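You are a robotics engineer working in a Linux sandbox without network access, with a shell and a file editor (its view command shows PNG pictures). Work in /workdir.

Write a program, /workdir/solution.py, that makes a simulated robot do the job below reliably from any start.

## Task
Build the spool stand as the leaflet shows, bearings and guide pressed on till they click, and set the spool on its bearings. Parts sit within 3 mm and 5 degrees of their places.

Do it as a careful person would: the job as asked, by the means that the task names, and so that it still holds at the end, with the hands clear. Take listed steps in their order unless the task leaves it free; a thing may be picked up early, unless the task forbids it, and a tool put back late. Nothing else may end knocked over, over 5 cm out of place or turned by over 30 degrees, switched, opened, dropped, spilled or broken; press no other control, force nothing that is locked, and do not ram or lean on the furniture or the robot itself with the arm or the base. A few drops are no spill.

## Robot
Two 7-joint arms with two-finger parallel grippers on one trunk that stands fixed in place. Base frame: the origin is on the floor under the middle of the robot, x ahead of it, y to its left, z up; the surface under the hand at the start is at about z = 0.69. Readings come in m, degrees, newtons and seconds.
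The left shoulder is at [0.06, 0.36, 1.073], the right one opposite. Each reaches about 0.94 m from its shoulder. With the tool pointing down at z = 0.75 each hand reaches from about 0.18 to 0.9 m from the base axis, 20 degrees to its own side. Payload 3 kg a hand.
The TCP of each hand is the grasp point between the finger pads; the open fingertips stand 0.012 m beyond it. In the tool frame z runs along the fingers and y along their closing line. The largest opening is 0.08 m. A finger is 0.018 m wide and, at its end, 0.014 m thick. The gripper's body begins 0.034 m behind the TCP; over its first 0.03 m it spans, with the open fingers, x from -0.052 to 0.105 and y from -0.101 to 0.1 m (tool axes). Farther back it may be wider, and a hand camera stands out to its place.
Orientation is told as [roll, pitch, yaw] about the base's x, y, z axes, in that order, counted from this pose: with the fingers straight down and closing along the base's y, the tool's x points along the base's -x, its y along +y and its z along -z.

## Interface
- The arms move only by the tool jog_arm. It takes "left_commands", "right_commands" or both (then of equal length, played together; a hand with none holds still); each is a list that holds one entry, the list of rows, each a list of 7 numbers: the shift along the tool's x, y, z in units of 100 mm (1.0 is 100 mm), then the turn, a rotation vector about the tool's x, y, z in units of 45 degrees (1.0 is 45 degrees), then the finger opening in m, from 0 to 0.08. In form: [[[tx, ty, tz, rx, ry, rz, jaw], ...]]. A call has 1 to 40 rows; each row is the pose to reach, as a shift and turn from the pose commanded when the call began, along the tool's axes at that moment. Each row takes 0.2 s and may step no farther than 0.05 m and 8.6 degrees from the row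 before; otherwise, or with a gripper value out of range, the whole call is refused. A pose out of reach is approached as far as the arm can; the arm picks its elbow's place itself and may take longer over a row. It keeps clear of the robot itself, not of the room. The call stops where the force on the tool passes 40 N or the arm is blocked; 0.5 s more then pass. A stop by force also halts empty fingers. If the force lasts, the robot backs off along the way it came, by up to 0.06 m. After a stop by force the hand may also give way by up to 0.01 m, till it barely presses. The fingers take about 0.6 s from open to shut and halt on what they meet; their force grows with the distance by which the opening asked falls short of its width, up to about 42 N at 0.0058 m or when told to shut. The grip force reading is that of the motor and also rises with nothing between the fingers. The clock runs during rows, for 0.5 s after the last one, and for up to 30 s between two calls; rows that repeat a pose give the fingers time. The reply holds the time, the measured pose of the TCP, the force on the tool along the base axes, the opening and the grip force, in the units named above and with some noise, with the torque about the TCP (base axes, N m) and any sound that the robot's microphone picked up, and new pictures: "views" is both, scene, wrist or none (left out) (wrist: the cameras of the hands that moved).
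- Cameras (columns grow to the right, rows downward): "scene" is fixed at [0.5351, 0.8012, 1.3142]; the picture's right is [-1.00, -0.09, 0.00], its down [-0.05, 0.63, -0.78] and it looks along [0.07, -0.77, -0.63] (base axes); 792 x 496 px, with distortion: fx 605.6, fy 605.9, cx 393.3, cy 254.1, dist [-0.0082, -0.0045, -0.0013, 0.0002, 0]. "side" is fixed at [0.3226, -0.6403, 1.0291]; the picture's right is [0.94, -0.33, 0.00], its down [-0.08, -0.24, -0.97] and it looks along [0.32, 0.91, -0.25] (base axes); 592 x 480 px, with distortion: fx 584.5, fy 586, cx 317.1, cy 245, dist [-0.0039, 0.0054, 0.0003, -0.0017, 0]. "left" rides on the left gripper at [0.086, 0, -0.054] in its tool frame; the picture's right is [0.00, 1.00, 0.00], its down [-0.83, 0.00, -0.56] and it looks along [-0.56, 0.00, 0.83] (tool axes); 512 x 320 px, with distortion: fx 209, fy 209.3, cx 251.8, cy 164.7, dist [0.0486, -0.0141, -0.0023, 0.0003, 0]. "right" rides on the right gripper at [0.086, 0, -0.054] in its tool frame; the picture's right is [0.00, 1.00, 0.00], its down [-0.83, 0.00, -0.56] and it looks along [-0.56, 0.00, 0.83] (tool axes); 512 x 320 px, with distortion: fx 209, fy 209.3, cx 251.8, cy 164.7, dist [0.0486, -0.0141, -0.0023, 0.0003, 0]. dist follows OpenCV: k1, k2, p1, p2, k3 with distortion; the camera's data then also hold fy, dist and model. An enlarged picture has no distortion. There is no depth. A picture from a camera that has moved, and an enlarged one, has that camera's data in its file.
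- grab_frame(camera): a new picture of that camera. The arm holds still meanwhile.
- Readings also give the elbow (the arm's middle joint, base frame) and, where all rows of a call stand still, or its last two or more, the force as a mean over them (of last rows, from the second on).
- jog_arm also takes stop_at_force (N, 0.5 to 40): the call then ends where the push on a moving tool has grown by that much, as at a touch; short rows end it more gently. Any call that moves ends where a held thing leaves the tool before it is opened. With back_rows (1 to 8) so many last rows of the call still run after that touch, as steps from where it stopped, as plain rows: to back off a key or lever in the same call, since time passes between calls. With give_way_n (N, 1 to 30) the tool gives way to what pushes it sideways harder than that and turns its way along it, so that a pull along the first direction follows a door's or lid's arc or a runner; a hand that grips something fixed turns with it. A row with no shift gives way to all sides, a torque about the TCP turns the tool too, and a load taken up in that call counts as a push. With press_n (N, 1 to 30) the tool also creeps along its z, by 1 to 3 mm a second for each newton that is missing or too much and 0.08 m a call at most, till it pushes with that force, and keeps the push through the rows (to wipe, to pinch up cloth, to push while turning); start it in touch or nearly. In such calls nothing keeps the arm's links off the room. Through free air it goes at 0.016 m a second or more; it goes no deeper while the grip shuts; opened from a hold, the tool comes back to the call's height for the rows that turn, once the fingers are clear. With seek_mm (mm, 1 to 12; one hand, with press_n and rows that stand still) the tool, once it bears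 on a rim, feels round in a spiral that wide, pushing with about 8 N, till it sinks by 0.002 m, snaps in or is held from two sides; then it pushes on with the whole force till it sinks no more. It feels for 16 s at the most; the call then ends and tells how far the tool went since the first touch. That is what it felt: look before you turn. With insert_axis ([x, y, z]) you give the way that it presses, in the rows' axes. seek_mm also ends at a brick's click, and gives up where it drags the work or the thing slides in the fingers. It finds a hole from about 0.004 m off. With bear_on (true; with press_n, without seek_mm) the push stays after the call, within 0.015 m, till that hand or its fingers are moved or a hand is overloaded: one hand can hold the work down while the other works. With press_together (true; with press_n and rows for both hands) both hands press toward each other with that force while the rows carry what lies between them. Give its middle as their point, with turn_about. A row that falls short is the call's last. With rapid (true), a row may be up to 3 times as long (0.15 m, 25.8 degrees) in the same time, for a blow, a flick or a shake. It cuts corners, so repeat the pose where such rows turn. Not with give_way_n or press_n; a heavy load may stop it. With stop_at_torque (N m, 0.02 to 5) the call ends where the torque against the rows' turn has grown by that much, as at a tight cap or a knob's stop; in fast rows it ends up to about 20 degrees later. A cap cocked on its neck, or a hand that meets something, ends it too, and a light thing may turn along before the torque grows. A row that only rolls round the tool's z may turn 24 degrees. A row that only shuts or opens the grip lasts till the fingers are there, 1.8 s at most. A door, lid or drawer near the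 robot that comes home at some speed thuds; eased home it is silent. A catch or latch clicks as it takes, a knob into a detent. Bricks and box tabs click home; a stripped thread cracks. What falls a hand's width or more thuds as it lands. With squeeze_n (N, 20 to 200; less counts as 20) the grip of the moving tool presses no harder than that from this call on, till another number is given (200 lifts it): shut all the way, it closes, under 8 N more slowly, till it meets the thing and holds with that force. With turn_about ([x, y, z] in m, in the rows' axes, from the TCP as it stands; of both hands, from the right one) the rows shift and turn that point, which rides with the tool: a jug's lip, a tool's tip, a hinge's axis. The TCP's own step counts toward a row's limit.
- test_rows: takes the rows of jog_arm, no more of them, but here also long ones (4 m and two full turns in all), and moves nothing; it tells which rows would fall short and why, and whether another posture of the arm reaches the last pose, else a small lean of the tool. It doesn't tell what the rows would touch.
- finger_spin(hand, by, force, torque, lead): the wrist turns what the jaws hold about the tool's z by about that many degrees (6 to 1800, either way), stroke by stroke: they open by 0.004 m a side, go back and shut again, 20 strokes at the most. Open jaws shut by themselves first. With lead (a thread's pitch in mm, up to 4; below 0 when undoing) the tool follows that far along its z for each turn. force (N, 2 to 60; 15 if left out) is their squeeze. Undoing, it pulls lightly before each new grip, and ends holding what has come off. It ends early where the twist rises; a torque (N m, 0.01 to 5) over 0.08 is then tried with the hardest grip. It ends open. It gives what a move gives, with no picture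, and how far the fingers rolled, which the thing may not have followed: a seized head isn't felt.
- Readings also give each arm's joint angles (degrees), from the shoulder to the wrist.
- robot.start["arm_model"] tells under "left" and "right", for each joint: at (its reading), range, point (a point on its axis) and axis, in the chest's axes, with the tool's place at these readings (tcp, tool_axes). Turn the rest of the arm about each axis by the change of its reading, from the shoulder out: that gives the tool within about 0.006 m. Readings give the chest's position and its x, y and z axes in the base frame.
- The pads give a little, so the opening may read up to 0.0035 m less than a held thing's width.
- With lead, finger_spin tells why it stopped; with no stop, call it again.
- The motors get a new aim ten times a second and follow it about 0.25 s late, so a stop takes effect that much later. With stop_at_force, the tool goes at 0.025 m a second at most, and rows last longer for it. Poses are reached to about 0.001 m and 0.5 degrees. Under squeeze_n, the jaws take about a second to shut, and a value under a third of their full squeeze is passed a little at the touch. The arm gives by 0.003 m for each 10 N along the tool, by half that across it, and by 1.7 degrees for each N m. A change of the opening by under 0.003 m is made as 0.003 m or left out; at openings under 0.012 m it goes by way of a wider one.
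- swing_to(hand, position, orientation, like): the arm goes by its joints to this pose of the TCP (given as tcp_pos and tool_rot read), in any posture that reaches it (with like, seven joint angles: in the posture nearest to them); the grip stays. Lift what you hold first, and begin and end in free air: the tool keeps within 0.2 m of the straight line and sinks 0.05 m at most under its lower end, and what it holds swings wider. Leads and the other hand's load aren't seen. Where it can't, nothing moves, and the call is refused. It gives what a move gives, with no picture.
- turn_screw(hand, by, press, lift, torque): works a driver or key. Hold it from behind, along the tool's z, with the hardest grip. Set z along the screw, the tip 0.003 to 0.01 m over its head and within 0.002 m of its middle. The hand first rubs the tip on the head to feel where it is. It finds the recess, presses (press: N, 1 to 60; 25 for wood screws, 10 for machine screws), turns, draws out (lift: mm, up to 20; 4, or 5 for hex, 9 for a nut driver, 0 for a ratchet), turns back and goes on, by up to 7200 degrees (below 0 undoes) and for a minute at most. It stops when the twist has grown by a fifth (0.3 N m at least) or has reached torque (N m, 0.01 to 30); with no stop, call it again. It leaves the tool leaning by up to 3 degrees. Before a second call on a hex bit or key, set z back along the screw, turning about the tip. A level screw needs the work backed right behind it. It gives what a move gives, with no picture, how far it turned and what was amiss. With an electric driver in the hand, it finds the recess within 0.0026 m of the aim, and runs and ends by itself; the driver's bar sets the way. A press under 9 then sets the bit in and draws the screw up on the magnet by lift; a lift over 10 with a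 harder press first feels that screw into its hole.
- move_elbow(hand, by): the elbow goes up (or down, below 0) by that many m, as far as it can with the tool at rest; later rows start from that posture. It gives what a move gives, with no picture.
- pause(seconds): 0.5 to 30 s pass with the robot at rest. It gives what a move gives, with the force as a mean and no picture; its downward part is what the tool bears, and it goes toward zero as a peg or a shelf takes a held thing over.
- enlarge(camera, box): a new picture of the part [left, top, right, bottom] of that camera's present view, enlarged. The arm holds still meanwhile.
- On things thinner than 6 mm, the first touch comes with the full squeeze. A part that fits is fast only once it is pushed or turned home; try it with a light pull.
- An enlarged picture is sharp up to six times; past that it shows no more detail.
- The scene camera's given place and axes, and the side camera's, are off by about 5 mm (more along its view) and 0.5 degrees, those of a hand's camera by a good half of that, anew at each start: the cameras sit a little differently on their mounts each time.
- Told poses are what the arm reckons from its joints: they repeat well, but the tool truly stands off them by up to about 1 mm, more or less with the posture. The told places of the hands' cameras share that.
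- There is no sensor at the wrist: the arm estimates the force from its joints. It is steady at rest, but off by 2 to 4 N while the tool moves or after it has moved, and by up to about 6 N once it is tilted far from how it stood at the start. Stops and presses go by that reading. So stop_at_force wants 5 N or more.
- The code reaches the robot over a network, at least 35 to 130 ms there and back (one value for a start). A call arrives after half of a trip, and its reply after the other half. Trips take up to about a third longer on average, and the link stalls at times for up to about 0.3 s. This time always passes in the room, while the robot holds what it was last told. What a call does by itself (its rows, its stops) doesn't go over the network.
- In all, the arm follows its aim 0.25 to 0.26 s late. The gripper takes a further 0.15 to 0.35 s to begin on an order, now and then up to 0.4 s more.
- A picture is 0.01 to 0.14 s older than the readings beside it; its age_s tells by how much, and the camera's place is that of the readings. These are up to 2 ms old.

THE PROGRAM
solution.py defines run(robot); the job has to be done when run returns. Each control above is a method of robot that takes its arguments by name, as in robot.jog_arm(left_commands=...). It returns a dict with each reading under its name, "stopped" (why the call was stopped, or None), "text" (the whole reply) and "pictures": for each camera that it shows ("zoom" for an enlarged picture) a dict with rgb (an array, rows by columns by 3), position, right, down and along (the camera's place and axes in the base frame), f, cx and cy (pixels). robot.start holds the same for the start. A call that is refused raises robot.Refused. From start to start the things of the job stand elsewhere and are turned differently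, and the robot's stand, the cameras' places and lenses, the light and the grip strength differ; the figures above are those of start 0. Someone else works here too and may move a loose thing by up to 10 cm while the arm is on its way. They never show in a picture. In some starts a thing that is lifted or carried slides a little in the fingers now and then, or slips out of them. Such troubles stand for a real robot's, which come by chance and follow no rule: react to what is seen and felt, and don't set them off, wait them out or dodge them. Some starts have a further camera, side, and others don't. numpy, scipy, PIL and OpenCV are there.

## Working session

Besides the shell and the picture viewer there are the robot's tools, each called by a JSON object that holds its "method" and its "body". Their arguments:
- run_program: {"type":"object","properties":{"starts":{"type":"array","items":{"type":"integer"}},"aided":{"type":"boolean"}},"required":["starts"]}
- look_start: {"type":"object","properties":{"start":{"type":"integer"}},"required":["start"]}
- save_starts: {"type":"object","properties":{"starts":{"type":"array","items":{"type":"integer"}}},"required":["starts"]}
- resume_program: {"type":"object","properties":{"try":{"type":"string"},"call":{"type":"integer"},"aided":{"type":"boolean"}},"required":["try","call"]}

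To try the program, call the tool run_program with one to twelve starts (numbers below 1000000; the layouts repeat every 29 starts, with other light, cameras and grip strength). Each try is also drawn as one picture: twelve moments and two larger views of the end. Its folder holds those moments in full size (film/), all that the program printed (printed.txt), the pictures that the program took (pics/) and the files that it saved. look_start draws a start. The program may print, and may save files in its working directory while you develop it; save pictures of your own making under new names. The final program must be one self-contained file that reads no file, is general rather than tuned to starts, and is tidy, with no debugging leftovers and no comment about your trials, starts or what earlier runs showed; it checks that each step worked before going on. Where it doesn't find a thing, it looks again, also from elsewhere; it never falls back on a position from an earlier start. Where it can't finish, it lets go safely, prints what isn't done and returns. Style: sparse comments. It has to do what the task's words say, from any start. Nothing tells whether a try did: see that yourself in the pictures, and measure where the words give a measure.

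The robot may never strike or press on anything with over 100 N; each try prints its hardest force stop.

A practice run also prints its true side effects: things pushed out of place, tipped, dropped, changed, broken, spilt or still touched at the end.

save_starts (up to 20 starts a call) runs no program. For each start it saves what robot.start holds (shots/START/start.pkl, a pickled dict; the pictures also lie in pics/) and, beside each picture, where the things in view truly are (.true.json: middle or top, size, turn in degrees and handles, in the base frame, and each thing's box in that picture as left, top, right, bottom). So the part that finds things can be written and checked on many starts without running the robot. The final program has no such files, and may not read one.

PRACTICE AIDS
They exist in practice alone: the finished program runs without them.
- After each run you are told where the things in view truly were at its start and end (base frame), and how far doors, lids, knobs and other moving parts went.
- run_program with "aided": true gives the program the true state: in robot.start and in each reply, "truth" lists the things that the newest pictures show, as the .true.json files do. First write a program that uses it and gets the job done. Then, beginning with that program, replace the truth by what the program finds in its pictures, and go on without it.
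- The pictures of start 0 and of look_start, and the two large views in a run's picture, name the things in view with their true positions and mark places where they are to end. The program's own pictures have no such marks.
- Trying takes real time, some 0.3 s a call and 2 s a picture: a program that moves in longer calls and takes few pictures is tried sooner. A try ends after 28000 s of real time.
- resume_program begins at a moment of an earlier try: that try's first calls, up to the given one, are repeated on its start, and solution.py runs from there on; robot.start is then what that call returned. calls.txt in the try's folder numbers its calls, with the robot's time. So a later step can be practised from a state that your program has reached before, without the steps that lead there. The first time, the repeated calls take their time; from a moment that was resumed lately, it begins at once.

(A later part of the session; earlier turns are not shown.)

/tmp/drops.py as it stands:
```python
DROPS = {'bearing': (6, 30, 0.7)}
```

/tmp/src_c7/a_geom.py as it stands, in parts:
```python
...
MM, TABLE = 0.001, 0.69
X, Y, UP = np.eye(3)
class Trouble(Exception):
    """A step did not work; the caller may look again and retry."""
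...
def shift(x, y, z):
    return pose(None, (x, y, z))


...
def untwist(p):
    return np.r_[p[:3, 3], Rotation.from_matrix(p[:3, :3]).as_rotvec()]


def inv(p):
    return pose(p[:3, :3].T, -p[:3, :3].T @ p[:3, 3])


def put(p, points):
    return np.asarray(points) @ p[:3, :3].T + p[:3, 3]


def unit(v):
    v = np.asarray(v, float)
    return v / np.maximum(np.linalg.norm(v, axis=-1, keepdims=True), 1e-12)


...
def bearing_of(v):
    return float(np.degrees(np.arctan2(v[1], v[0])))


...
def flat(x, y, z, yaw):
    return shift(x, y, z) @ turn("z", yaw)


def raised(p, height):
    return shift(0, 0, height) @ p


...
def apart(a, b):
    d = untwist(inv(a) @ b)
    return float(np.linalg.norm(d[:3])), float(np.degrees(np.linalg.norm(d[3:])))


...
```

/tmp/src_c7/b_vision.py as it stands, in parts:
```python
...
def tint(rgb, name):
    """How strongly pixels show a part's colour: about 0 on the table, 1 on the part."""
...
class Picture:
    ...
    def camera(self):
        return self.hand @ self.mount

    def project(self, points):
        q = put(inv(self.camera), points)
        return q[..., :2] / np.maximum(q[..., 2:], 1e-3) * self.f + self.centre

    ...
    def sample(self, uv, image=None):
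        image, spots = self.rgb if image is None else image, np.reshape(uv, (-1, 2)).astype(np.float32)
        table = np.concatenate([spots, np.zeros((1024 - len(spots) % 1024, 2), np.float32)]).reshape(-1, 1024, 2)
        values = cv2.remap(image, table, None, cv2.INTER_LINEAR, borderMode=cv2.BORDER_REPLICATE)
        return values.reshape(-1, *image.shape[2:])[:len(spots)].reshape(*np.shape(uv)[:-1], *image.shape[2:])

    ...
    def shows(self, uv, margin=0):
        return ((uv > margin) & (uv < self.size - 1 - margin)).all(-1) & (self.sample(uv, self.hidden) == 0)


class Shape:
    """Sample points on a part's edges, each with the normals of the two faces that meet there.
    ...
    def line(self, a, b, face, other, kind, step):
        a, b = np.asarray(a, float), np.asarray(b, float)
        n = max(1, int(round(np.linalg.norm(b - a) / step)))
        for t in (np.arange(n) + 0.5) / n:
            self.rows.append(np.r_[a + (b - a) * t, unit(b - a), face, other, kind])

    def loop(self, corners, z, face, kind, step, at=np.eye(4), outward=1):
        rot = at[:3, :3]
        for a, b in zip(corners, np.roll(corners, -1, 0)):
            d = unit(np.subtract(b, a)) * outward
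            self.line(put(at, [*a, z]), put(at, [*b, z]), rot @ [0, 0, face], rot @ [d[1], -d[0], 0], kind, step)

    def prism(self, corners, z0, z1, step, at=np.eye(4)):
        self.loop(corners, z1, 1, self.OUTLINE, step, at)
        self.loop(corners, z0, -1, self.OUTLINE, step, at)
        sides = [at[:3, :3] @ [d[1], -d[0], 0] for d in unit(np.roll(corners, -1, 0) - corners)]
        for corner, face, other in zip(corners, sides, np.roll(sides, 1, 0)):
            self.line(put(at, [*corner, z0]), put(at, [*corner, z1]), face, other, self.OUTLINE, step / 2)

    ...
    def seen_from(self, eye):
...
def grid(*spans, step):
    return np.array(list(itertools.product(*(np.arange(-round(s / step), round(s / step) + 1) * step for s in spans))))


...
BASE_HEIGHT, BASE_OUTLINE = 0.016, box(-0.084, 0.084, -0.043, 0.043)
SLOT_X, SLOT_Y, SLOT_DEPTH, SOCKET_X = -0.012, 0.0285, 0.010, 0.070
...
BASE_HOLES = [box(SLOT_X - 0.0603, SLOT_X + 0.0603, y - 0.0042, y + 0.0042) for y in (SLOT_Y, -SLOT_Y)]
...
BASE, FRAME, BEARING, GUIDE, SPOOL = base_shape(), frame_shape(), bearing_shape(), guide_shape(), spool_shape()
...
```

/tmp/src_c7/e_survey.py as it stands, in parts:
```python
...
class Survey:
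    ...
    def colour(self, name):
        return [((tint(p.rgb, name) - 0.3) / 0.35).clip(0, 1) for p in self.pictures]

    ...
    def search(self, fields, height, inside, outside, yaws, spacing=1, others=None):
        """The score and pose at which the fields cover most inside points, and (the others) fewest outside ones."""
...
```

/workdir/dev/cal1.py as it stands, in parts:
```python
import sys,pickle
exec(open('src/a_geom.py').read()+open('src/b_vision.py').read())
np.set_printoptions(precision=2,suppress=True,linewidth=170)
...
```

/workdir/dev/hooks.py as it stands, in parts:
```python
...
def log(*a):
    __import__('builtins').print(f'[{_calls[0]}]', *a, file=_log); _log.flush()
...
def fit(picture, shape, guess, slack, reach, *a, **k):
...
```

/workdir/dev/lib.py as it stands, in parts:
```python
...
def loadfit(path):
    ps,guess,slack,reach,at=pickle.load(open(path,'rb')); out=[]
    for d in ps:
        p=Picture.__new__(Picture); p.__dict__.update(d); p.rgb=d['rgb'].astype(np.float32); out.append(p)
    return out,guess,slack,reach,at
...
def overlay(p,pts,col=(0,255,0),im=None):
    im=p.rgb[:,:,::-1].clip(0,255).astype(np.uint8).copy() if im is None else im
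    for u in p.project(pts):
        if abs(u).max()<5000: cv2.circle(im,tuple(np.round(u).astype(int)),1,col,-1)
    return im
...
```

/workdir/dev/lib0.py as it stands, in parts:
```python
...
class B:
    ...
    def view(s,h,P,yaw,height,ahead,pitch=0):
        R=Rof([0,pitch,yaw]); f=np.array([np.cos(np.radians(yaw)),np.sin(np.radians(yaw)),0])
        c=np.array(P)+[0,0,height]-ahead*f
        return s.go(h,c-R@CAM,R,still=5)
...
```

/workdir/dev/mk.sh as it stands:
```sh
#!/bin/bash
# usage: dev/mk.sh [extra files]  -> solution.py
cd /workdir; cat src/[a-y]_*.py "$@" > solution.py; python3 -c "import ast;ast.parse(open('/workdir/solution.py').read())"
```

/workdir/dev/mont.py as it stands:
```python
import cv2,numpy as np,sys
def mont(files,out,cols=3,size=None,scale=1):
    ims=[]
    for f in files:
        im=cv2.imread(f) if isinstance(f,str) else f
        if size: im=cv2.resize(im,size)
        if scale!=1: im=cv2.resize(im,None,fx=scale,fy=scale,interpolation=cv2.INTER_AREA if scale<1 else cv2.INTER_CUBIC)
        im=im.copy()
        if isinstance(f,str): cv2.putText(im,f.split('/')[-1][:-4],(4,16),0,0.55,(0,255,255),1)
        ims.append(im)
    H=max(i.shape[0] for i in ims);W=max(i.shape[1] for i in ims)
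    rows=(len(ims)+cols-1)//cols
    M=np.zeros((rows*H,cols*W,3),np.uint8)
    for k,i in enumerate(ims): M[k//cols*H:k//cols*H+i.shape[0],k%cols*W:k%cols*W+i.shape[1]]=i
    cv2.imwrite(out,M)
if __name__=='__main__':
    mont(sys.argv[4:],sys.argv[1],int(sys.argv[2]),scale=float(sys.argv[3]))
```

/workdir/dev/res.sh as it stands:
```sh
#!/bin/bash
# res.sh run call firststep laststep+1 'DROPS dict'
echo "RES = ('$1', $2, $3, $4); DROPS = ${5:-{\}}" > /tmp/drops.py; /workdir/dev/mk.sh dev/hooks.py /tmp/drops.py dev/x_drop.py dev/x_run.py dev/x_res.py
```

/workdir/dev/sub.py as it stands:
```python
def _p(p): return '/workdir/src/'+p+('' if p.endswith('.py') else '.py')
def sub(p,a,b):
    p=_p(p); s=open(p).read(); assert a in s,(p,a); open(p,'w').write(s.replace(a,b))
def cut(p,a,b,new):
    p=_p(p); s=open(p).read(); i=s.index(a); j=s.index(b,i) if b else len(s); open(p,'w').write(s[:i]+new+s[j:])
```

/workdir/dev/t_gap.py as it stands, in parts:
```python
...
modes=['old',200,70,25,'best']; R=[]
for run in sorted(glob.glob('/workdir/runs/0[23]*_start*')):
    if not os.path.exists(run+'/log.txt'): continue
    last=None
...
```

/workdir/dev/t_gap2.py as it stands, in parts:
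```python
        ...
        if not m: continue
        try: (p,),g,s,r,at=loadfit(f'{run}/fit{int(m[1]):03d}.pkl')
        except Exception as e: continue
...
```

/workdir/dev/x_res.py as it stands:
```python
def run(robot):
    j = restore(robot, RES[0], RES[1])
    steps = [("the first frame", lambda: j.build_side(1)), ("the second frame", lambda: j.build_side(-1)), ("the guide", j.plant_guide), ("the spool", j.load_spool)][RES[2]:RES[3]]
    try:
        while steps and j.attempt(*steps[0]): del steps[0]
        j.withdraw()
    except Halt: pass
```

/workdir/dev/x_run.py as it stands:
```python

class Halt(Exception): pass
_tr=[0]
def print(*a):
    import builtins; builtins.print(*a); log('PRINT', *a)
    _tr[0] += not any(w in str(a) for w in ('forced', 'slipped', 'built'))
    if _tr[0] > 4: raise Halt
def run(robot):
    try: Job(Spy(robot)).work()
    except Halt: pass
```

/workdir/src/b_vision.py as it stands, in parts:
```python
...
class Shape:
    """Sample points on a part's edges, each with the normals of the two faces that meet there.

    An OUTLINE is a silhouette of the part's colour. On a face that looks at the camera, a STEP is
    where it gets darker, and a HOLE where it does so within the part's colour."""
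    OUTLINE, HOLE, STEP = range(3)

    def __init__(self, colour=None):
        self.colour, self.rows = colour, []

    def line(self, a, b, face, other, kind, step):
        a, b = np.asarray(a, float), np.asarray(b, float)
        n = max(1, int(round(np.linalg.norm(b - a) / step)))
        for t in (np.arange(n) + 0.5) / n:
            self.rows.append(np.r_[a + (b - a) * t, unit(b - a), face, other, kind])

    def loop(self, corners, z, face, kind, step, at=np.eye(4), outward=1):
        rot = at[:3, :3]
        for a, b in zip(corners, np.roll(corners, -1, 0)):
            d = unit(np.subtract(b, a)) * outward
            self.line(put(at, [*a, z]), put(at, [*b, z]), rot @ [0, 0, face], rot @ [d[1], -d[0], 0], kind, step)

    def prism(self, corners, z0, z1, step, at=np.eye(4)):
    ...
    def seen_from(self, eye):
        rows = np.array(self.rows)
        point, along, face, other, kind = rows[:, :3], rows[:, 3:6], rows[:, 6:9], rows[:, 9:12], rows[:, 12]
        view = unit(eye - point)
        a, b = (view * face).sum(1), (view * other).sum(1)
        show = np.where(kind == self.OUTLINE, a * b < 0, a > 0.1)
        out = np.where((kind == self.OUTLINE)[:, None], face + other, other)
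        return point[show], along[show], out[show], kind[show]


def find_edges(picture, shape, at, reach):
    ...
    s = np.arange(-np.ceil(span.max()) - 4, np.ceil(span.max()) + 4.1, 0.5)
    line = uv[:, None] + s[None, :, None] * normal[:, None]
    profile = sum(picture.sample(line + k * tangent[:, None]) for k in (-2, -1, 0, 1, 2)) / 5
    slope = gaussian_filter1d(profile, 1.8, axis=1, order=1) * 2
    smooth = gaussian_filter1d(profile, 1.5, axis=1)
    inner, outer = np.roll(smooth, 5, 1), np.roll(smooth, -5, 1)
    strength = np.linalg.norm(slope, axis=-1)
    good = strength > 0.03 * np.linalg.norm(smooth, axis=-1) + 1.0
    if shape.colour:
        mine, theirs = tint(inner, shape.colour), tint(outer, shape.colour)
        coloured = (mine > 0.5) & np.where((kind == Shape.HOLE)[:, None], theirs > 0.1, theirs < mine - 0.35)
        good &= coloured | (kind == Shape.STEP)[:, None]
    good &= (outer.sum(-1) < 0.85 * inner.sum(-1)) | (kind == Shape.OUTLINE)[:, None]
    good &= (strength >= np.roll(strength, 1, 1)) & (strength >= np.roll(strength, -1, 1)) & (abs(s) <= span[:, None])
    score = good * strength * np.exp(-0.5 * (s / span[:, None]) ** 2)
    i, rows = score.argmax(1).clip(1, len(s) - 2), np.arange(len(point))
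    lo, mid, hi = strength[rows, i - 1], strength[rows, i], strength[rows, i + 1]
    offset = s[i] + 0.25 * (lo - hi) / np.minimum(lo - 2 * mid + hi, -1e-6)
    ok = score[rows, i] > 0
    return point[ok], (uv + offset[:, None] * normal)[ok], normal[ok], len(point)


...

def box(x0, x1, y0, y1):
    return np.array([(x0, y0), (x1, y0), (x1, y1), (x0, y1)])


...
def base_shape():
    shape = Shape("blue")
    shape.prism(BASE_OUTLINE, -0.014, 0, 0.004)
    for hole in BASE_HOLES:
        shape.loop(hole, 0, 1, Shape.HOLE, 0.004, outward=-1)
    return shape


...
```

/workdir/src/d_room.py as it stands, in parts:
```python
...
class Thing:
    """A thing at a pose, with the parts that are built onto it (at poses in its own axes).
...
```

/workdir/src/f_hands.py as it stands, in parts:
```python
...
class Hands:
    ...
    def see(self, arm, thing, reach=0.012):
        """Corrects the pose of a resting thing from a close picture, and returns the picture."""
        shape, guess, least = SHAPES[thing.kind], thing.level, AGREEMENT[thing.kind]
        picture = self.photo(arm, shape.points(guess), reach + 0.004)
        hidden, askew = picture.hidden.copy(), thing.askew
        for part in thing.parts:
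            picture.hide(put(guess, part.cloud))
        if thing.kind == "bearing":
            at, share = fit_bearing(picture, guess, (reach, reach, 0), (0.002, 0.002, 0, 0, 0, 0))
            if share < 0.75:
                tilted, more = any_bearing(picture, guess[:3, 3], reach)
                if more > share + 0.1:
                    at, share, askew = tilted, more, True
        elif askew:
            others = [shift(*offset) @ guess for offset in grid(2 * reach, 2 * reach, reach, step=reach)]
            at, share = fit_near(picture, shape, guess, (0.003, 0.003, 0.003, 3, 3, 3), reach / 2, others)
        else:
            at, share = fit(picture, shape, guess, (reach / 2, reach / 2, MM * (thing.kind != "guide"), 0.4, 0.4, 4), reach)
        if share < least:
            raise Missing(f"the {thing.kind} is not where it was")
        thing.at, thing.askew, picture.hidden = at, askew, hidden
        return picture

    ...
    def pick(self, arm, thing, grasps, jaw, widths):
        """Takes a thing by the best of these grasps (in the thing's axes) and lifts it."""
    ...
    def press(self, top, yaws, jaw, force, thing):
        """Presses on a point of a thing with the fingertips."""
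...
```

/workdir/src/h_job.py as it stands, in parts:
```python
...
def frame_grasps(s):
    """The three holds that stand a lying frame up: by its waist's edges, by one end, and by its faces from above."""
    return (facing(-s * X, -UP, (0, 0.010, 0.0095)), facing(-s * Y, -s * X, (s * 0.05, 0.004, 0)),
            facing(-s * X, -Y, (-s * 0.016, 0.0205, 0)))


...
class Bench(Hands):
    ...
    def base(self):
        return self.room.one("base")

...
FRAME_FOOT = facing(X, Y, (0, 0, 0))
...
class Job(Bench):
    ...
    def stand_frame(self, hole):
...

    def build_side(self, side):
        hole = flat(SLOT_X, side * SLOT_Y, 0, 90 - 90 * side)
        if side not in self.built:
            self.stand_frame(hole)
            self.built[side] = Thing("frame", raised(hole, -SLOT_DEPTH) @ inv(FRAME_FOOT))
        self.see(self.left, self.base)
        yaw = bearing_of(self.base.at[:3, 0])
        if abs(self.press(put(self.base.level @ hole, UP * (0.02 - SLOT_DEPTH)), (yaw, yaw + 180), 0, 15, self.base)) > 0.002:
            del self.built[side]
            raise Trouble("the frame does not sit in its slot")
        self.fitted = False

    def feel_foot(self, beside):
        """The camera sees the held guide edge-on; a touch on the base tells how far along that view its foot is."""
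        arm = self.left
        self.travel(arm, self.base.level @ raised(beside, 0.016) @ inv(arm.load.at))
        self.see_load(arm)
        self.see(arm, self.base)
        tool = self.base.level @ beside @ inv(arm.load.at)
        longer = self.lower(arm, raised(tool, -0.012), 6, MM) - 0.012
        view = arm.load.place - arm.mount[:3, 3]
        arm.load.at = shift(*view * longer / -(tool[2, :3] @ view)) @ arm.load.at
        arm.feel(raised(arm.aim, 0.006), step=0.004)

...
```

View /tmp/a.png

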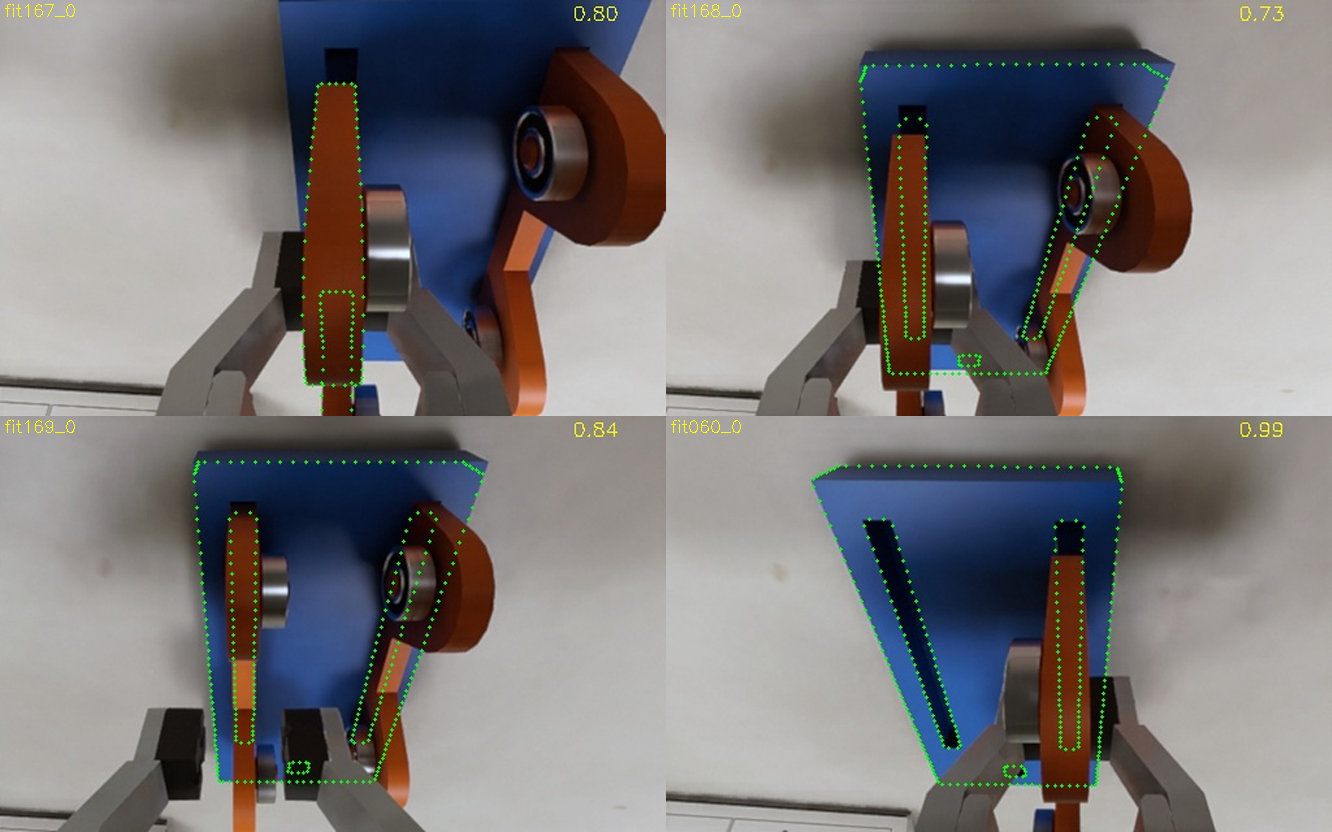

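```bash
cd /workdir/dev; cat > t_side.py <<'E'
from lib import *
import re
# per run: tint on the base's side faces, and on the table just outside
for run in sorted(glob.glob('/workdir/runs/0[23]*_start*')):
    if not os.path.exists(run+'/log.txt'): continue
    S,O,n=[],[],0
    for l in open(run+'/log.txt'):
        m=re.search(r'fit(\d+) blue share (\S+)',l)
        if not m or float(m[2])<0.6: continue
        try: (p,),g,s,r,at=loadfit(f'{run}/fit{int(m[1]):03d}.pkl')
        except Exception: continue
        if s[2]==0: continue
        n+=1; eye=put(inv(at),p.camera[:3,3]); T=tint(cv2.blur(p.rgb,(3,3)),'blue')
        for a,b in zip(BASE_OUTLINE,np.roll(BASE_OUTLINE,-1,0)):
            d=unit(b-a); nrm=np.array([d[1],-d[0],0]); pts=np.c_[np.linspace(a,b,12)[1:-1],np.zeros(10)]
            if unit(eye-pts[5])@nrm<0.15: continue
            for lst,off in ((S,-0.008*UP),(O,-0.016*UP+nrm*0.002)):
                uv=p.project(put(at,pts+off)); ok=p.shows(uv,3)
                if ok.sum()>3: lst.append(np.median(p.sample(uv[ok],T)))
    if S and O: print(run[-11:],n,'side',np.percentile(S,[0,50]),'out',np.percentile(O,[50,100]))
E
python3 t_side.py
```

```text
/023_start1 4 side [0.62 0.68] out [-0.01 -0.01]
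/024_start1 9 side [0.59 0.74] out [-0.02 -0.  ]
/025_start0 5 side [1.8  1.81] out [0.4 0.7]
/026_start0 9 side [0.54 0.85] out [-0.1   0.57]
/026_start1 3 side [0.63 0.7 ] out [-0.  0.]
/027_start2 9 side [1.27 1.27] out [-0.11 -0.11]
/027_start4 8 side [1.15 1.31] out [0.12 0.31]
/027_start5 8 side [0.6  1.09] out [-0.    0.01]
/027_start6 3 side [1.66 1.66] out [-0.05 -0.05]
/027_start7 4 side [0.76 0.94] out [-0.07 -0.03]
/027_start8 6 side [1.33 1.44] out [0.12 0.26]
/027_start9 7 side [0.56 1.09] out [-0.14 -0.1 ]
/028_start6 3 side [1.62 1.62] out [-0.05 -0.05]
/028_start7 12 side [0.6  0.87] out [-0.09  0.19]
/030_start7 1 side [0.66 0.78] out [-0.08 -0.07]
/031_start7 1 side [1.57 1.57] out [0.32 0.32]
032_start10 18 side [0.78 1.15] out [-0.12  0.38]
032_start11 9 side [0.81 1.09] out [-0.1  -0.04]
033_start13 1 side [1.7 1.7] out [-0.13 -0.13]
033_start14 7 side [0.66 0.66] out [-0.03 -0.02]
033_start15 2 side [1.66 1.66] out [-0.15 -0.15]
034_start14 10 side [0.65 0.69] out [0.32 0.32]
037_start14 1 side [0.74 0.74] out [-0.03 -0.03]
038_start14 1 side [0.77 0.77] out [-0.03 -0.03]
039_start16 6 side [0.72 1.48] out [0.54 0.85]
039_start17 7 side [0.64 0.92] out [-0.02  0.  ]
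039_start18 6 side [1.31 1.59] out [-0.09  0.11]
```

```bash
cd /workdir/dev; grep -h -B30 '<< press' ../runs/0{2[6-9],3[0-9]}_*/log.txt | grep -h '<< insert' | awk '{print $4}' | sort -n | tr '\n' ' '; cat > e1.py <<'E'
from sub import *
cut('h_job', '''    def build_side(self, side):''', '''    def feel_foot(self''', '''    def build_side(self, side):
        """A press on the frame's waist tells whether it is in its slot; one that stands proud is set in anew."""
        arm, hole = self.left, flat(SLOT_X, side * SLOT_Y, 0, 90 - 90 * side)
        seat = raised(hole, -SLOT_DEPTH) @ inv(FRAME_FOOT)
        for _ in range(3):
            if side not in self.built:
                self.stand_frame(hole)
                self.built[side] = Thing("frame", seat)
            self.see(arm, self.base)
            yaw = bearing_of(self.base.at[:3, 0])
            proud = self.press(put(self.base.level @ seat, 0.02 * Y), (yaw, yaw + 180), 0, 15, self.base)
            if abs(proud) < 0.002:
                self.fitted = False
                return
            del self.built[side]
            if proud < 0:
                break
            self.room.things.append(Thing("frame", self.base.level @ raised(seat, proud), askew=True))
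            self.pick(arm, self.room.things[-1], [shift(0, MM, 0) @ frame_grasps(s)[2] for s in (-1, 1)], 0.024, (0.004, 0.011))
        raise Trouble("the frame does not sit in its slot")

''')
E
python3 e1.py; cd ..; dev/res.sh 039_start16 535 1 2 "{}"
```

```text
-1.28 -0.4 0.13 5.47 5.71 5.98 6.31 6.62 6.75 6.82 7.13 7.26 7.31 7.53 7.56 7.63 7.8 7.88 8.12 
```

{"method": "resume_program", "body": {"try": "039_start16", "call": 535, "aided": true}}

```text
start 16: the program ran to its end; ended at 1231 s after 21 calls; force stops 0; side effects: none; picture: runs/040_start16/film.png
truly, at the start (base frame, m): stand base middle [0.731, 0.044, 0.698], turned 22.0 degrees; side frame middle [0.587, 0.303, 0.699], turned 114.0 degrees; side frame middle [0.724, 0.253, 0.699], turned -80.0 degrees; sample spool middle [0.766, -0.084, 0.766], turned -4.0 degrees; ball bearing middle [0.599, 0.161, 0.705], turned -97.0 degrees; ball bearing middle [0.593, 0.108, 0.705], turned -97.0 degrees; ball bearing middle [0.587, 0.056, 0.705], turned -97.0 degrees; ball bearing middle [0.581, 0.003, 0.705], turned -97.0 degrees; filament guide middle [0.575, -0.05, 0.733], turned -97.0 degrees; spool cradle middle [0.766, -0.084, 0.698], turned -4.0 degrees; peg board middle [0.587, 0.056, 0.699], turned -97.0 degrees
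truly, at the end (base frame, m): stand base middle [0.698, 0.331, 0.698], turned 20.0 degrees; side frame middle [0.679, 0.35, 0.721], turned 20.0 degrees; side frame middle [0.696, 0.305, 0.721], turned -160.0 degrees; sample spool middle [0.766, -0.084, 0.766], turned -4.0 degrees; ball bearing middle [0.641, 0.332, 0.724], turned -160.0 degrees; ball bearing middle [0.72, 0.361, 0.724], turned -160.0 degrees; ball bearing middle [0.734, 0.323, 0.724], turned -160.0 degrees; ball bearing middle [0.655, 0.294, 0.724], turned -160.0 degrees; filament guide middle [0.575, -0.05, 0.733], turned -97.0 degrees
```

```bash
cd /workdir; grep -E 'fit[0-9]|<< (insert|press)|>> pick' runs/040_start16/log.txt | cut -c1-150
```

```text
[537] fit1 orange share 0.78 [699.95 302.09 721.77] rpy[  89.85   -0.04 -160.25] moved [-0.02  0.07  0.04] [-0.01  0.04 -0.08]
[538] fit2 blue share 0.75 [701.46 333.32 705.96] rpy[ 0.24  0.02 19.96] moved [-0.28 -0.08 -0.04] [0.24 0.02 0.  ]
[542] << insert 5.52
[545] fit3 blue share 0.81 [702.12 332.44 705.32] rpy[ 0.15  0.53 20.11] moved [ 0.31 -1.05 -0.68] [0.15 0.53 0.14]
[550] << press 0.3
```

```bash
cd /workdir; cat > /tmp/bias.py <<'E'

_ins = Job.insert; _first=[1]
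def insert(self, hole, *a):
    if _first: _first.pop(); _ins(self, hole @ shift(-0.003, 0, 0), *a); return 0.006
    return _ins(self, hole, *a)
Job.insert = insert
E
cd dev; cat > e1.py <<'E'
from sub import *
sub('b_vision', '''        coloured = (mine > 0.5) & np.where((kind == Shape.HOLE)[:, None], theirs > 0.1, theirs < mine - 0.35)
        good &= coloured | (kind == Shape.STEP)[:, None]
''', '''        coloured = (mine > 0.45) & np.where((kind == Shape.HOLE)[:, None], theirs > 0.1, theirs < mine - 0.35)
        good &= coloured | (kind == Shape.STEP)[:, None]
        good = good * np.where((kind == Shape.OUTLINE)[:, None], np.interp(theirs, (0.2, 0.5), (1, 0.05)), 1)
''')
sub('b_vision', '''    good &= (outer.sum(-1) < 0.85 * inner.sum(-1)) | (kind == Shape.OUTLINE)[:, None]
    good &= (strength >= np.roll(strength, 1, 1)) & (strength >= np.roll(strength, -1, 1)) & (abs(s) <= span[:, None])
''', '')
sub('b_vision', '''    if shape.colour:
        mine''', '''    good &= (outer.sum(-1) < 0.85 * inner.sum(-1)) | (kind == Shape.OUTLINE)[:, None]
    good &= (strength >= np.roll(strength, 1, 1)) & (strength >= np.roll(strength, -1, 1)) & (abs(s) <= span[:, None])
    if shape.colour:
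        mine''')
E
python3 e1.py; cat > t_refit.py <<'E'
from lib import *
import re
# refit all saved close fits; list those that changed
R={}
for run in sorted(glob.glob('/workdir/runs/0[234]*_start*')):
    if not os.path.exists(run+'/log.txt') or run.split('/')[-1]<'026': continue
    for l in open(run+'/log.txt'):
        m=re.search(r'fit(\d+) (blue|orange|teal|purple) share (\S+)',l)
        if not m or float(m[3])<0.3: continue
        try: (p,),g,s,r,at=loadfit(f'{run}/fit{int(m[1]):03d}.pkl')
        except Exception: continue
        if s[3]==0 and m[2]!='teal': continue
        shape={'blue':BASE,'orange':FRAME,'teal':GUIDE,'purple':SPOOL}[m[2]]
        if m[2]=='purple' and run.split('/')[-1]<'029': continue
        a,sh=fit(p,shape,g,s,r); d=apart(a,at); R.setdefault(m[2],[]).append((float(m[3]),sh,d[0]*1000))
        if d[0]>0.0012 or sh<float(m[3])-0.08: print(run[-11:],m[1],m[2],m[3],f'{sh:.2f}',untwist(inv(at)@a)[:3]*1000,round(d[1],1))
for k,v in R.items(): print(k,len(v),np.mean(v,0))
E
timeout 550 python3 t_refit.py
```

```text
/026_start0 60 blue 0.86 0.94 [-3.54  0.04  0.05] 0.1
/027_start2 88 blue 0.74 0.91 [ 1.27  0.05 -0.05] 0.0
/027_start2 95 blue 0.78 0.91 [-0.02  2.49  0.07] 0.1
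/027_start3 58 blue 0.85 0.97 [1.54 0.03 0.01] 0.1
/027_start4 90 blue 0.71 0.48 [0.07 1.27 0.25] 1.0
/027_start4 92 blue 0.53 0.67 [-0.01  2.67  0.56] 0.4
/027_start7 88 orange 0.62 0.56 [3.16 0.22 0.02] 3.3
/027_start8 83 blue 0.78 0.55 [ 0.19  0.83 -0.59] 0.9
/027_start9 66 blue 0.68 0.54 [-1.68  0.53  1.15] 0.4
/028_start7 69 orange 1.00 0.91 [-0. -0. -0.] 0.0
/028_start7 81 blue 0.45 0.95 [-0.16 -1.48 -0.1 ] 1.2
/028_start7 94 blue 0.86 0.93 [1.95 0.42 1.15] 0.7
/028_start7 98 blue 0.82 0.92 [2.44 0.46 1.46] 0.8
/031_start7 2 blue 0.85 0.98 [-2.74 -0.91  1.76] 1.0
032_start10 275 blue 0.88 0.95 [-2.68 -0.9   1.82] 0.9
032_start12 140 teal 0.44 0.27 [-0.1   0.11  0.  ] 0.1
032_start12 209 orange 0.52 0.73 [ 1.36  0.54 -2.88] 5.9
033_start14 63 teal 0.48 0.31 [-0.24  0.37  0.  ] 0.4
033_start14 257 teal 0.89 0.88 [ 1.48  0.03 -0.17] 2.4
034_start14 10 blue 0.87 0.87 [1.53 0.01 0.01] 0.0
034_start14 12 blue 0.87 0.90 [ 1.82 -0.01 -0.01] 0.0
034_start14 14 blue 0.85 0.99 [2.53 0.02 0.  ] 0.1
037_start14 4 teal 0.77 0.85 [-0.06  1.61  0.02] 3.2
039_start16 30 blue 0.89 0.92 [-3.42  0.07  0.38] 0.5
039_start16 168 blue 0.73 0.89 [-4.6  -0.   -0.14] 0.1
039_start16 169 blue 0.84 0.89 [-3.69  0.11  0.81] 0.6
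039_start17 190 blue 0.48 0.90 [-0.1  -1.57 -0.04] 1.2
039_start18 231 teal 0.85 0.74 [-0.03  1.82  3.02] 3.9
039_start18 232 blue 0.50 0.89 [ 0.01 -1.39 -0.01] 1.1
039_start18 235 blue 0.87 0.90 [2.45 0.58 1.44] 0.7
040_start16 2 blue 0.75 0.86 [-4.09  0.1   0.22] 0.2
040_start16 3 blue 0.81 0.91 [-3.95  0.13  0.81] 0.7
teal 179 [0.56 0.57 0.14]
orange 457 [0.88 0.88 0.04]
blue 153 [0.91 0.93 0.42]
purple 18 [0.83 0.85 0.16]
```

```bash
cd /workdir/dev; cat > t_show.py <<'E'
from lib import *
ims=[]
for a in sys.argv[1:]:
    run,n,c=a.split(':'); (p,),g,s,r,at=loadfit(f'/workdir/runs/{run}/fit{int(n):03d}.pkl')
    shape={'b':BASE,'o':FRAME,'t':GUIDE,'p':SPOOL}[c]
    new,sh=fit(p,shape,g,s,r)
    im=overlay(p,put(at,shape.seen_from(put(inv(at),p.camera[:3,3]))[0]),(0,0,255))
    im=overlay(p,put(new,shape.seen_from(put(inv(new),p.camera[:3,3]))[0]),im=im)
    cv2.putText(im,f'{a} {sh:.2f}',(5,15),0,0.5,(0,255,255)); ims.append(im)
ims+=[ims[0]*0]*(-len(ims)%3)
cv2.imwrite('/tmp/a.png',np.vstack([np.hstack(ims[i:i+3]) for i in range(0,len(ims),3)]))
E
python3 t_show.py 027_start4:90:b 027_start8:83:b 027_start9:66:b 039_start18:231:t 032_start12:140:t 027_start7:88:o 028_start7:98:b 039_start18:235:b 031_start7:2:b
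```

```text
(no output)
```

View /tmp/a.png

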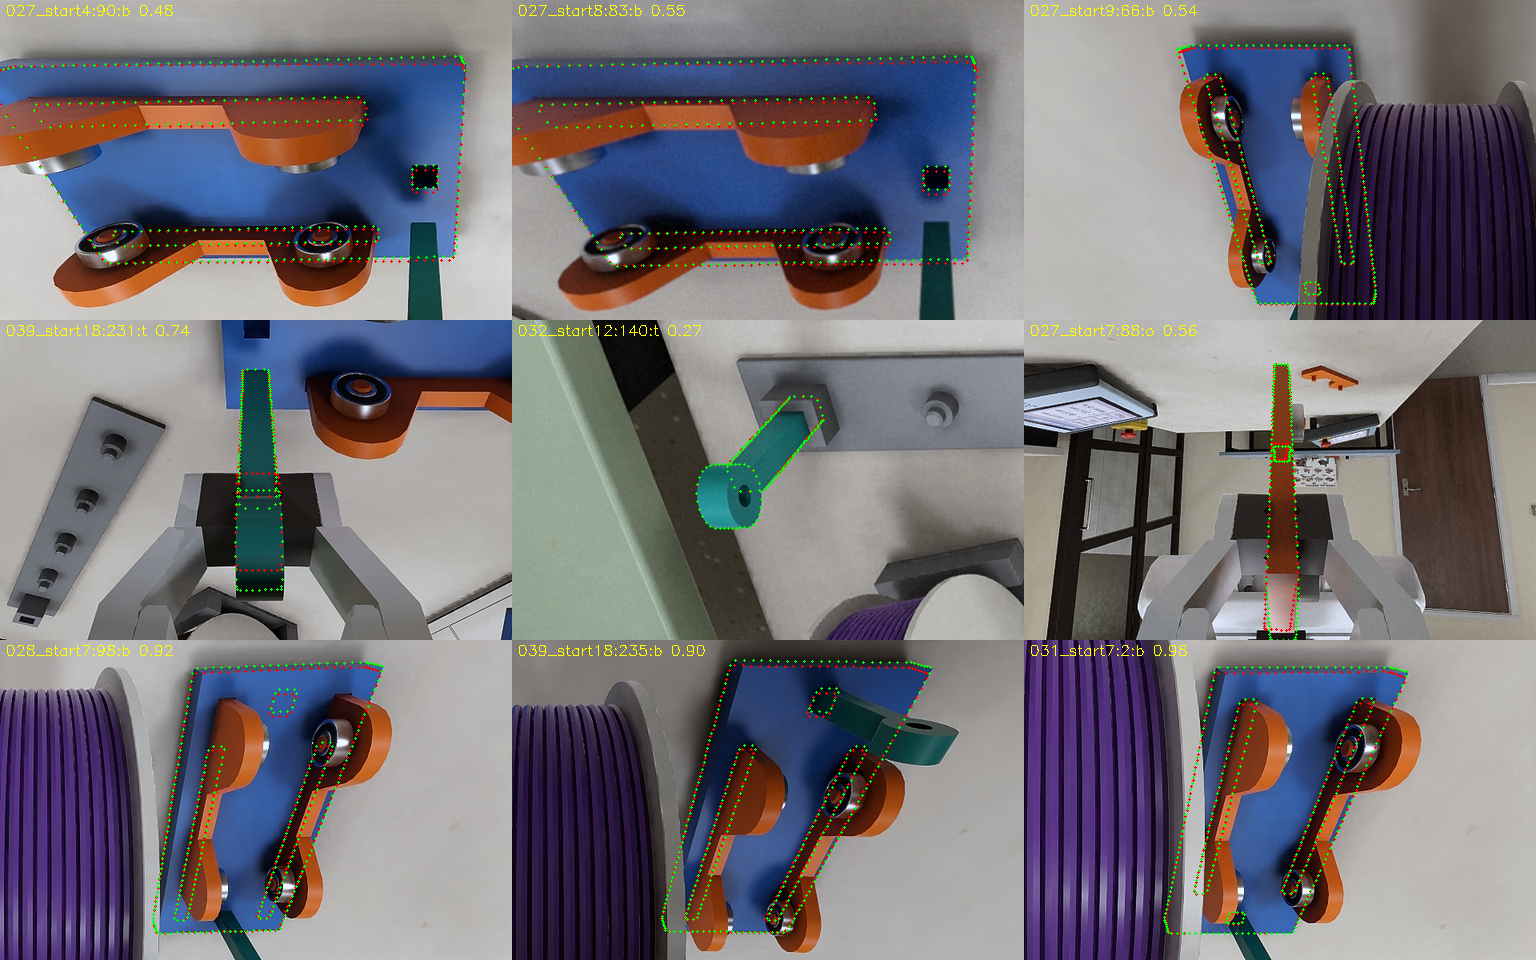

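```bash
cd /workdir/dev; cat > e1.py <<'E'
from sub import *
sub('b_vision', '''    An OUTLINE is a silhouette of the part's colour. On a face that looks at the camera, a STEP is
    where it gets darker, and a HOLE where it does so within the part's colour."""
    OUTLINE, HOLE, STEP = range(3)

    def __init__(self, colour=None):
        self.colour, self.rows = colour, []
''', '''    An OUTLINE is a silhouette of the part's colour, a CREASE lies between two faces in view. On a face that
    looks at the camera, a STEP is where it gets darker, and a HOLE where it does so within the part's colour."""
    OUTLINE, CREASE, HOLE, STEP = range(4)

    def __init__(self, colour=None, palest=0.47):
        self.colour, self.palest, self.rows = colour, palest, []
''')
sub('b_vision', '''np.where(kind == self.OUTLINE, a * b < 0, a > 0.1)''', '''np.where(kind == self.OUTLINE, a * b < 0, (a > 0.1) & ((b > 0.1) | (kind != self.CREASE)))''')
cut('b_vision', '''    good &= (outer.sum(-1) < 0.85''', '''    score = good * strength''', '''    good &= (outer.sum(-1) < 0.85 * inner.sum(-1)) | (kind <= Shape.CREASE)[:, None]
    good &= (strength >= np.roll(strength, 1, 1)) & (strength >= np.roll(strength, -1, 1)) & (abs(s) <= span[:, None])
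    if shape.colour:
        mine, theirs = tint(inner, shape.colour), tint(outer, shape.colour)
        outline = (mine > shape.palest) * (theirs < mine - 0.75 * shape.palest) * np.interp(theirs, (0.2, 0.5), (1, 0.05))
        good = good * np.select([kind[:, None] == Shape.OUTLINE, kind[:, None] == Shape.STEP], [outline, 1], (mine > 0.5) & (theirs > 0.1))
''')
sub('b_vision', '''    shape = Shape("blue")
    shape.prism(BASE_OUTLINE, -0.014, 0, 0.004)
    for hole in BASE_HOLES:
        shape.loop(hole, 0, 1, Shape.HOLE, 0.004, outward=-1)
''', '''    shape = Shape("blue", 0.18)
    shape.prism(BASE_OUTLINE, -0.014, 0, 0.004)
    shape.loop(BASE_OUTLINE, 0, 1, Shape.CREASE, 0.004)
    for hole in BASE_HOLES:
        shape.loop(hole, 0, 1, Shape.HOLE, 0.004, outward=-1, least=6)
''')
sub('b_vision', '''    def loop(self, corners, z, face, kind, step, at=np.eye(4), outward=1):
        rot = at[:3, :3]
        for a, b in zip(corners, np.roll(corners, -1, 0)):
            d = unit(np.subtract(b, a)) * outward
            self.line(put(at, [*a, z]), put(at, [*b, z]), rot @ [0, 0, face], rot @ [d[1], -d[0], 0], kind, step)
''', '''    def loop(self, corners, z, face, kind, step, at=np.eye(4), outward=1, least=1):
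        rot = at[:3, :3]
        for a, b in zip(corners, np.roll(corners, -1, 0)):
            d, close = unit(b - a) * outward, min(step, np.linalg.norm(b - a) / least)
            self.line(put(at, [*a, z]), put(at, [*b, z]), rot @ [0, 0, face], rot @ [d[1], -d[0], 0], kind, close)
''')
sub('f_hands', '''        else:
            at, share = fit(picture, shape, guess, (reach / 2, reach / 2, MM * (thing.kind != "guide"), 0.4, 0.4, 4), reach)
''', '''        else:
            at, share = fit_level(picture, shape, guess, reach)
''')
sub('b_vision', '''def box(x0''', '''def fit_level(picture, shape, guess, reach):
    """Like fit, for a part that rests level. The base's crease and outline are easily taken for each other."""
    slack = (reach / 2, reach / 2, MM * (shape is not GUIDE), 0.4, 0.4, 4)
    at, share = fit(picture, shape, guess, slack, reach)
    level = flat(*at[:2, 3], guess[2, 3], bearing_of(at[:3, 0]))
    others = [level @ shift(*by) for by in grid(0.0035, 0.0035, 0, step=0.0035) if shape is BASE and share < 0.95]
    return max([(at, share)] + [fit(picture, shape, other, slack, 0.002) for other in others], key=lambda f: f[1])


def box(x0''')
E
python3 e1.py; sed -i 's/a,sh=fit(p,shape,g,s,r); d=/a,sh=fit_level(p,shape,g,r) if shape is BASE else fit(p,shape,g,s,r); d=/; s/if d\[0\]>0.0012 or sh<float(m\[3\])-0.08:/if d[0]>0.0012 or sh<min(0.7,float(m[3])-0.08) or shape is BASE and sh<0.7:/' t_refit.py; sed -i 's/new,sh=fit(p,shape,g,s,r)/new,sh=fit_level(p,shape,g,r) if shape is BASE else fit(p,shape,g,s,r)/' t_show.py; time timeout 550 python3 t_refit.py
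```

```text
/026_start0 60 blue 0.86 0.97 [-3.57  0.1   0.12] 0.2
/027_start2 88 blue 0.74 0.96 [ 1.28  0.03 -0.05] 0.0
/027_start2 95 blue 0.78 0.90 [0.01 2.39 0.01] 0.2
/027_start3 58 blue 0.85 0.99 [1.55 0.04 0.02] 0.1
/027_start4 90 blue 0.71 0.95 [-0.14  2.8   0.53] 0.5
/027_start4 92 blue 0.53 0.76 [-0.01  2.62  0.41] 0.2
/027_start6 70 blue 0.60 0.66 [ 0.8  -0.07 -0.1 ] 0.1
/027_start7 88 orange 0.62 0.56 [3.18 0.23 0.02] 3.4
/027_start8 83 blue 0.78 0.99 [-0.05  2.63  0.12] 0.2
/027_start9 66 blue 0.68 0.71 [-1.9   2.14  1.22] 1.0
/028_start7 81 blue 0.45 0.98 [-0.16 -1.49 -0.11] 1.2
/028_start7 94 blue 0.86 0.93 [1.96 0.38 1.14] 0.7
/028_start7 98 blue 0.82 0.94 [2.45 0.39 1.41] 0.8
/030_start7 52 blue 0.31 0.46 [-5.04 -0.2   0.63] 0.2
/031_start7 2 blue 0.85 0.98 [-2.75 -0.86  1.68] 1.1
032_start10 275 blue 0.88 0.96 [-2.84 -0.88  1.68] 1.1
032_start12 140 teal 0.44 0.27 [-0.07  0.1   0.  ] 0.1
032_start12 209 orange 0.52 0.72 [ 1.33  0.51 -2.71] 5.6
033_start14 63 teal 0.48 0.31 [-0.22  0.34  0.  ] 0.3
033_start14 257 teal 0.89 0.88 [ 1.48  0.03 -0.17] 2.4
034_start14 10 blue 0.87 0.96 [ 1.57 -0.01 -0.01] 0.0
034_start14 12 blue 0.87 1.00 [ 1.83 -0.01 -0.01] 0.0
034_start14 14 blue 0.85 0.99 [ 2.54  0.02 -0.  ] 0.1
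037_start14 4 teal 0.77 0.85 [-0.07  1.59  0.02] 3.2
039_start16 30 blue 0.89 0.94 [-3.43  0.08  0.38] 0.5
039_start16 168 blue 0.73 0.96 [-4.6  -0.03 -0.05] 0.1
039_start16 169 blue 0.84 0.93 [-3.7   0.11  0.81] 0.7
039_start17 190 blue 0.48 1.00 [-0.11 -1.59 -0.01] 1.2
039_start18 231 teal 0.85 0.74 [-0.03  1.82  3.02] 3.9
039_start18 232 blue 0.50 0.99 [ 0.   -1.37  0.01] 1.1
039_start18 235 blue 0.87 0.93 [2.48 0.51 1.35] 0.8
040_start16 2 blue 0.75 0.89 [-4.16  0.07  0.45] 0.4
040_start16 3 blue 0.81 0.91 [-3.93  0.13  0.8 ] 0.6
teal 179 [0.56 0.57 0.13]
orange 457 [0.88 0.88 0.04]
blue 153 [0.91 0.94 0.54]
purple 18 [0.83 0.85 0.13]
real	0m37.171s
user	0m35.568s
sys	0m0.813s
```

```bash
cd /workdir/dev; cat > e1.py <<'E'
from sub import *
sub('b_vision', 'palest=0.47', 'palest=0.5')
sub('b_vision', '''        outline = (mine > shape.palest) * (theirs < mine - 0.75 * shape.palest) * np.interp(theirs, (0.2, 0.5), (1, 0.05))
''', '''        outline = (mine > shape.palest) * (theirs < mine - 0.7 * shape.palest) * np.interp(theirs / shape.palest, (1.2, 2.8), (1, 0.05))
''')
E
python3 e1.py; timeout 550 python3 t_refit.py | grep -v blue; cd ..;  echo "RES = ('039_start16', 535, 1, 4); DROPS = {}" > /tmp/drops.py; dev/mk.sh dev/hooks.py /tmp/drops.py dev/x_drop.py /tmp/bias.py dev/x_run.py dev/x_res.py; sed -i 's/shift(-0.003, 0, 0)/shift(-0.007, 0, 0)/' solution.py
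```

```text
032_start12 157 teal 0.62 0.53 [ 0.01 -0.   -0.  ] 0.2
039_start18 231 teal 0.85 0.74 [-0.03  1.82  3.02] 3.9
teal 179 [0.56 0.56 0.05]
orange 457 [0.88 0.88 0.01]
purple 18 [0.83 0.84 0.06]
```

{"method": "resume_program", "body": {"try": "039_start16", "call": 535, "aided": true}}

```text
start 16: the program ran to its end; ended at 1368 s after 84 calls; force stops 0; side effects: none; picture: runs/041_start16/film.png
truly, at the start (base frame, m): stand base middle [0.731, 0.044, 0.698], turned 22.0 degrees; side frame middle [0.587, 0.303, 0.699], turned 114.0 degrees; side frame middle [0.724, 0.253, 0.699], turned -80.0 degrees; sample spool middle [0.766, -0.084, 0.766], turned -4.0 degrees; ball bearing middle [0.599, 0.161, 0.705], turned -97.0 degrees; ball bearing middle [0.593, 0.108, 0.705], turned -97.0 degrees; ball bearing middle [0.587, 0.056, 0.705], turned -97.0 degrees; ball bearing middle [0.581, 0.003, 0.705], turned -97.0 degrees; filament guide middle [0.575, -0.05, 0.733], turned -97.0 degrees; spool cradle middle [0.766, -0.084, 0.698], turned -4.0 degrees; peg board middle [0.587, 0.056, 0.699], turned -97.0 degrees
truly, at the end (base frame, m): stand base middle [0.705, 0.333, 0.698], turned 19.0 degrees; side frame middle [0.686, 0.351, 0.721], turned 19.0 degrees; side frame middle [0.702, 0.307, 0.721], turned -161.0 degrees; sample spool middle [0.694, 0.329, 0.793], turned 20.0 degrees; ball bearing middle [0.648, 0.334, 0.724], turned -161.0 degrees; ball bearing middle [0.727, 0.362, 0.724], turned -161.0 degrees; ball bearing middle [0.74, 0.324, 0.724], turned -161.0 degrees; ball bearing middle [0.661, 0.296, 0.724], turned -161.0 degrees; filament guide middle [0.771, 0.356, 0.735], turned -161.0 degrees
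```

```bash
cd /workdir; grep -E 'fit[0-9].*(orange|teal)|<< (insert|press)|>> pick|snap' runs/041_start16/log.txt | cut -c1-130 | head -24; dev/mk.sh dev/hooks.py dev/x_run.py
```

```text
[537] fit1 orange share 0.84 [699.98 302.47 721.99] rpy[  89.86    0.21 -160.2 ] moved [-0.03  0.29 -0.02] [ 0.02 -0.03 -0.32]
[542] << insert 5.56
[550] << press 5.8
[550] >> pick left frame  0.024 
[553] fit13 orange share 0.82 [700.53 302.16 702.53] rpy[  90.12    4.19 -160.38] moved [-5.32  0.73 -0.11] [ 0.12 -0.09 -4.19]
[559] fit14 orange share 0.85 [696.88 299.93 721.08] rpy[  89.95    1.78 -160.41] moved [-1.89 -0.63 -0.59] [ 0.08 -0.03 -1.71]
[564] << insert 7.98
[572] << press 0.4
[572] >> pick left guide  0.034 
[576] fit17 teal share 0.66 [574.92 -50.19 694.  ] rpy[  0.24  -0.1  -98.38] moved [ 1.11 -0.35  0.  ] [ 0.24 -0.09  1.53]
[583] fit18 teal share 0.82 [767.15 334.39 717.73] rpy[   0.87   -0.15 -161.1 ] moved [ 0.16  2.51 -3.36] [0.98 0.14 0.15]
[590] << insert 7.2
[591]     jog l t=1304.6 [763.  352.3 757.6] [ -0.1   0.4 -71.3] F [-3.6  0.4  4.1] w 0.0099 q [ 15  85 -60] HEARD {'heard': 'snap
[593] >> pick left spool  0.08 
```

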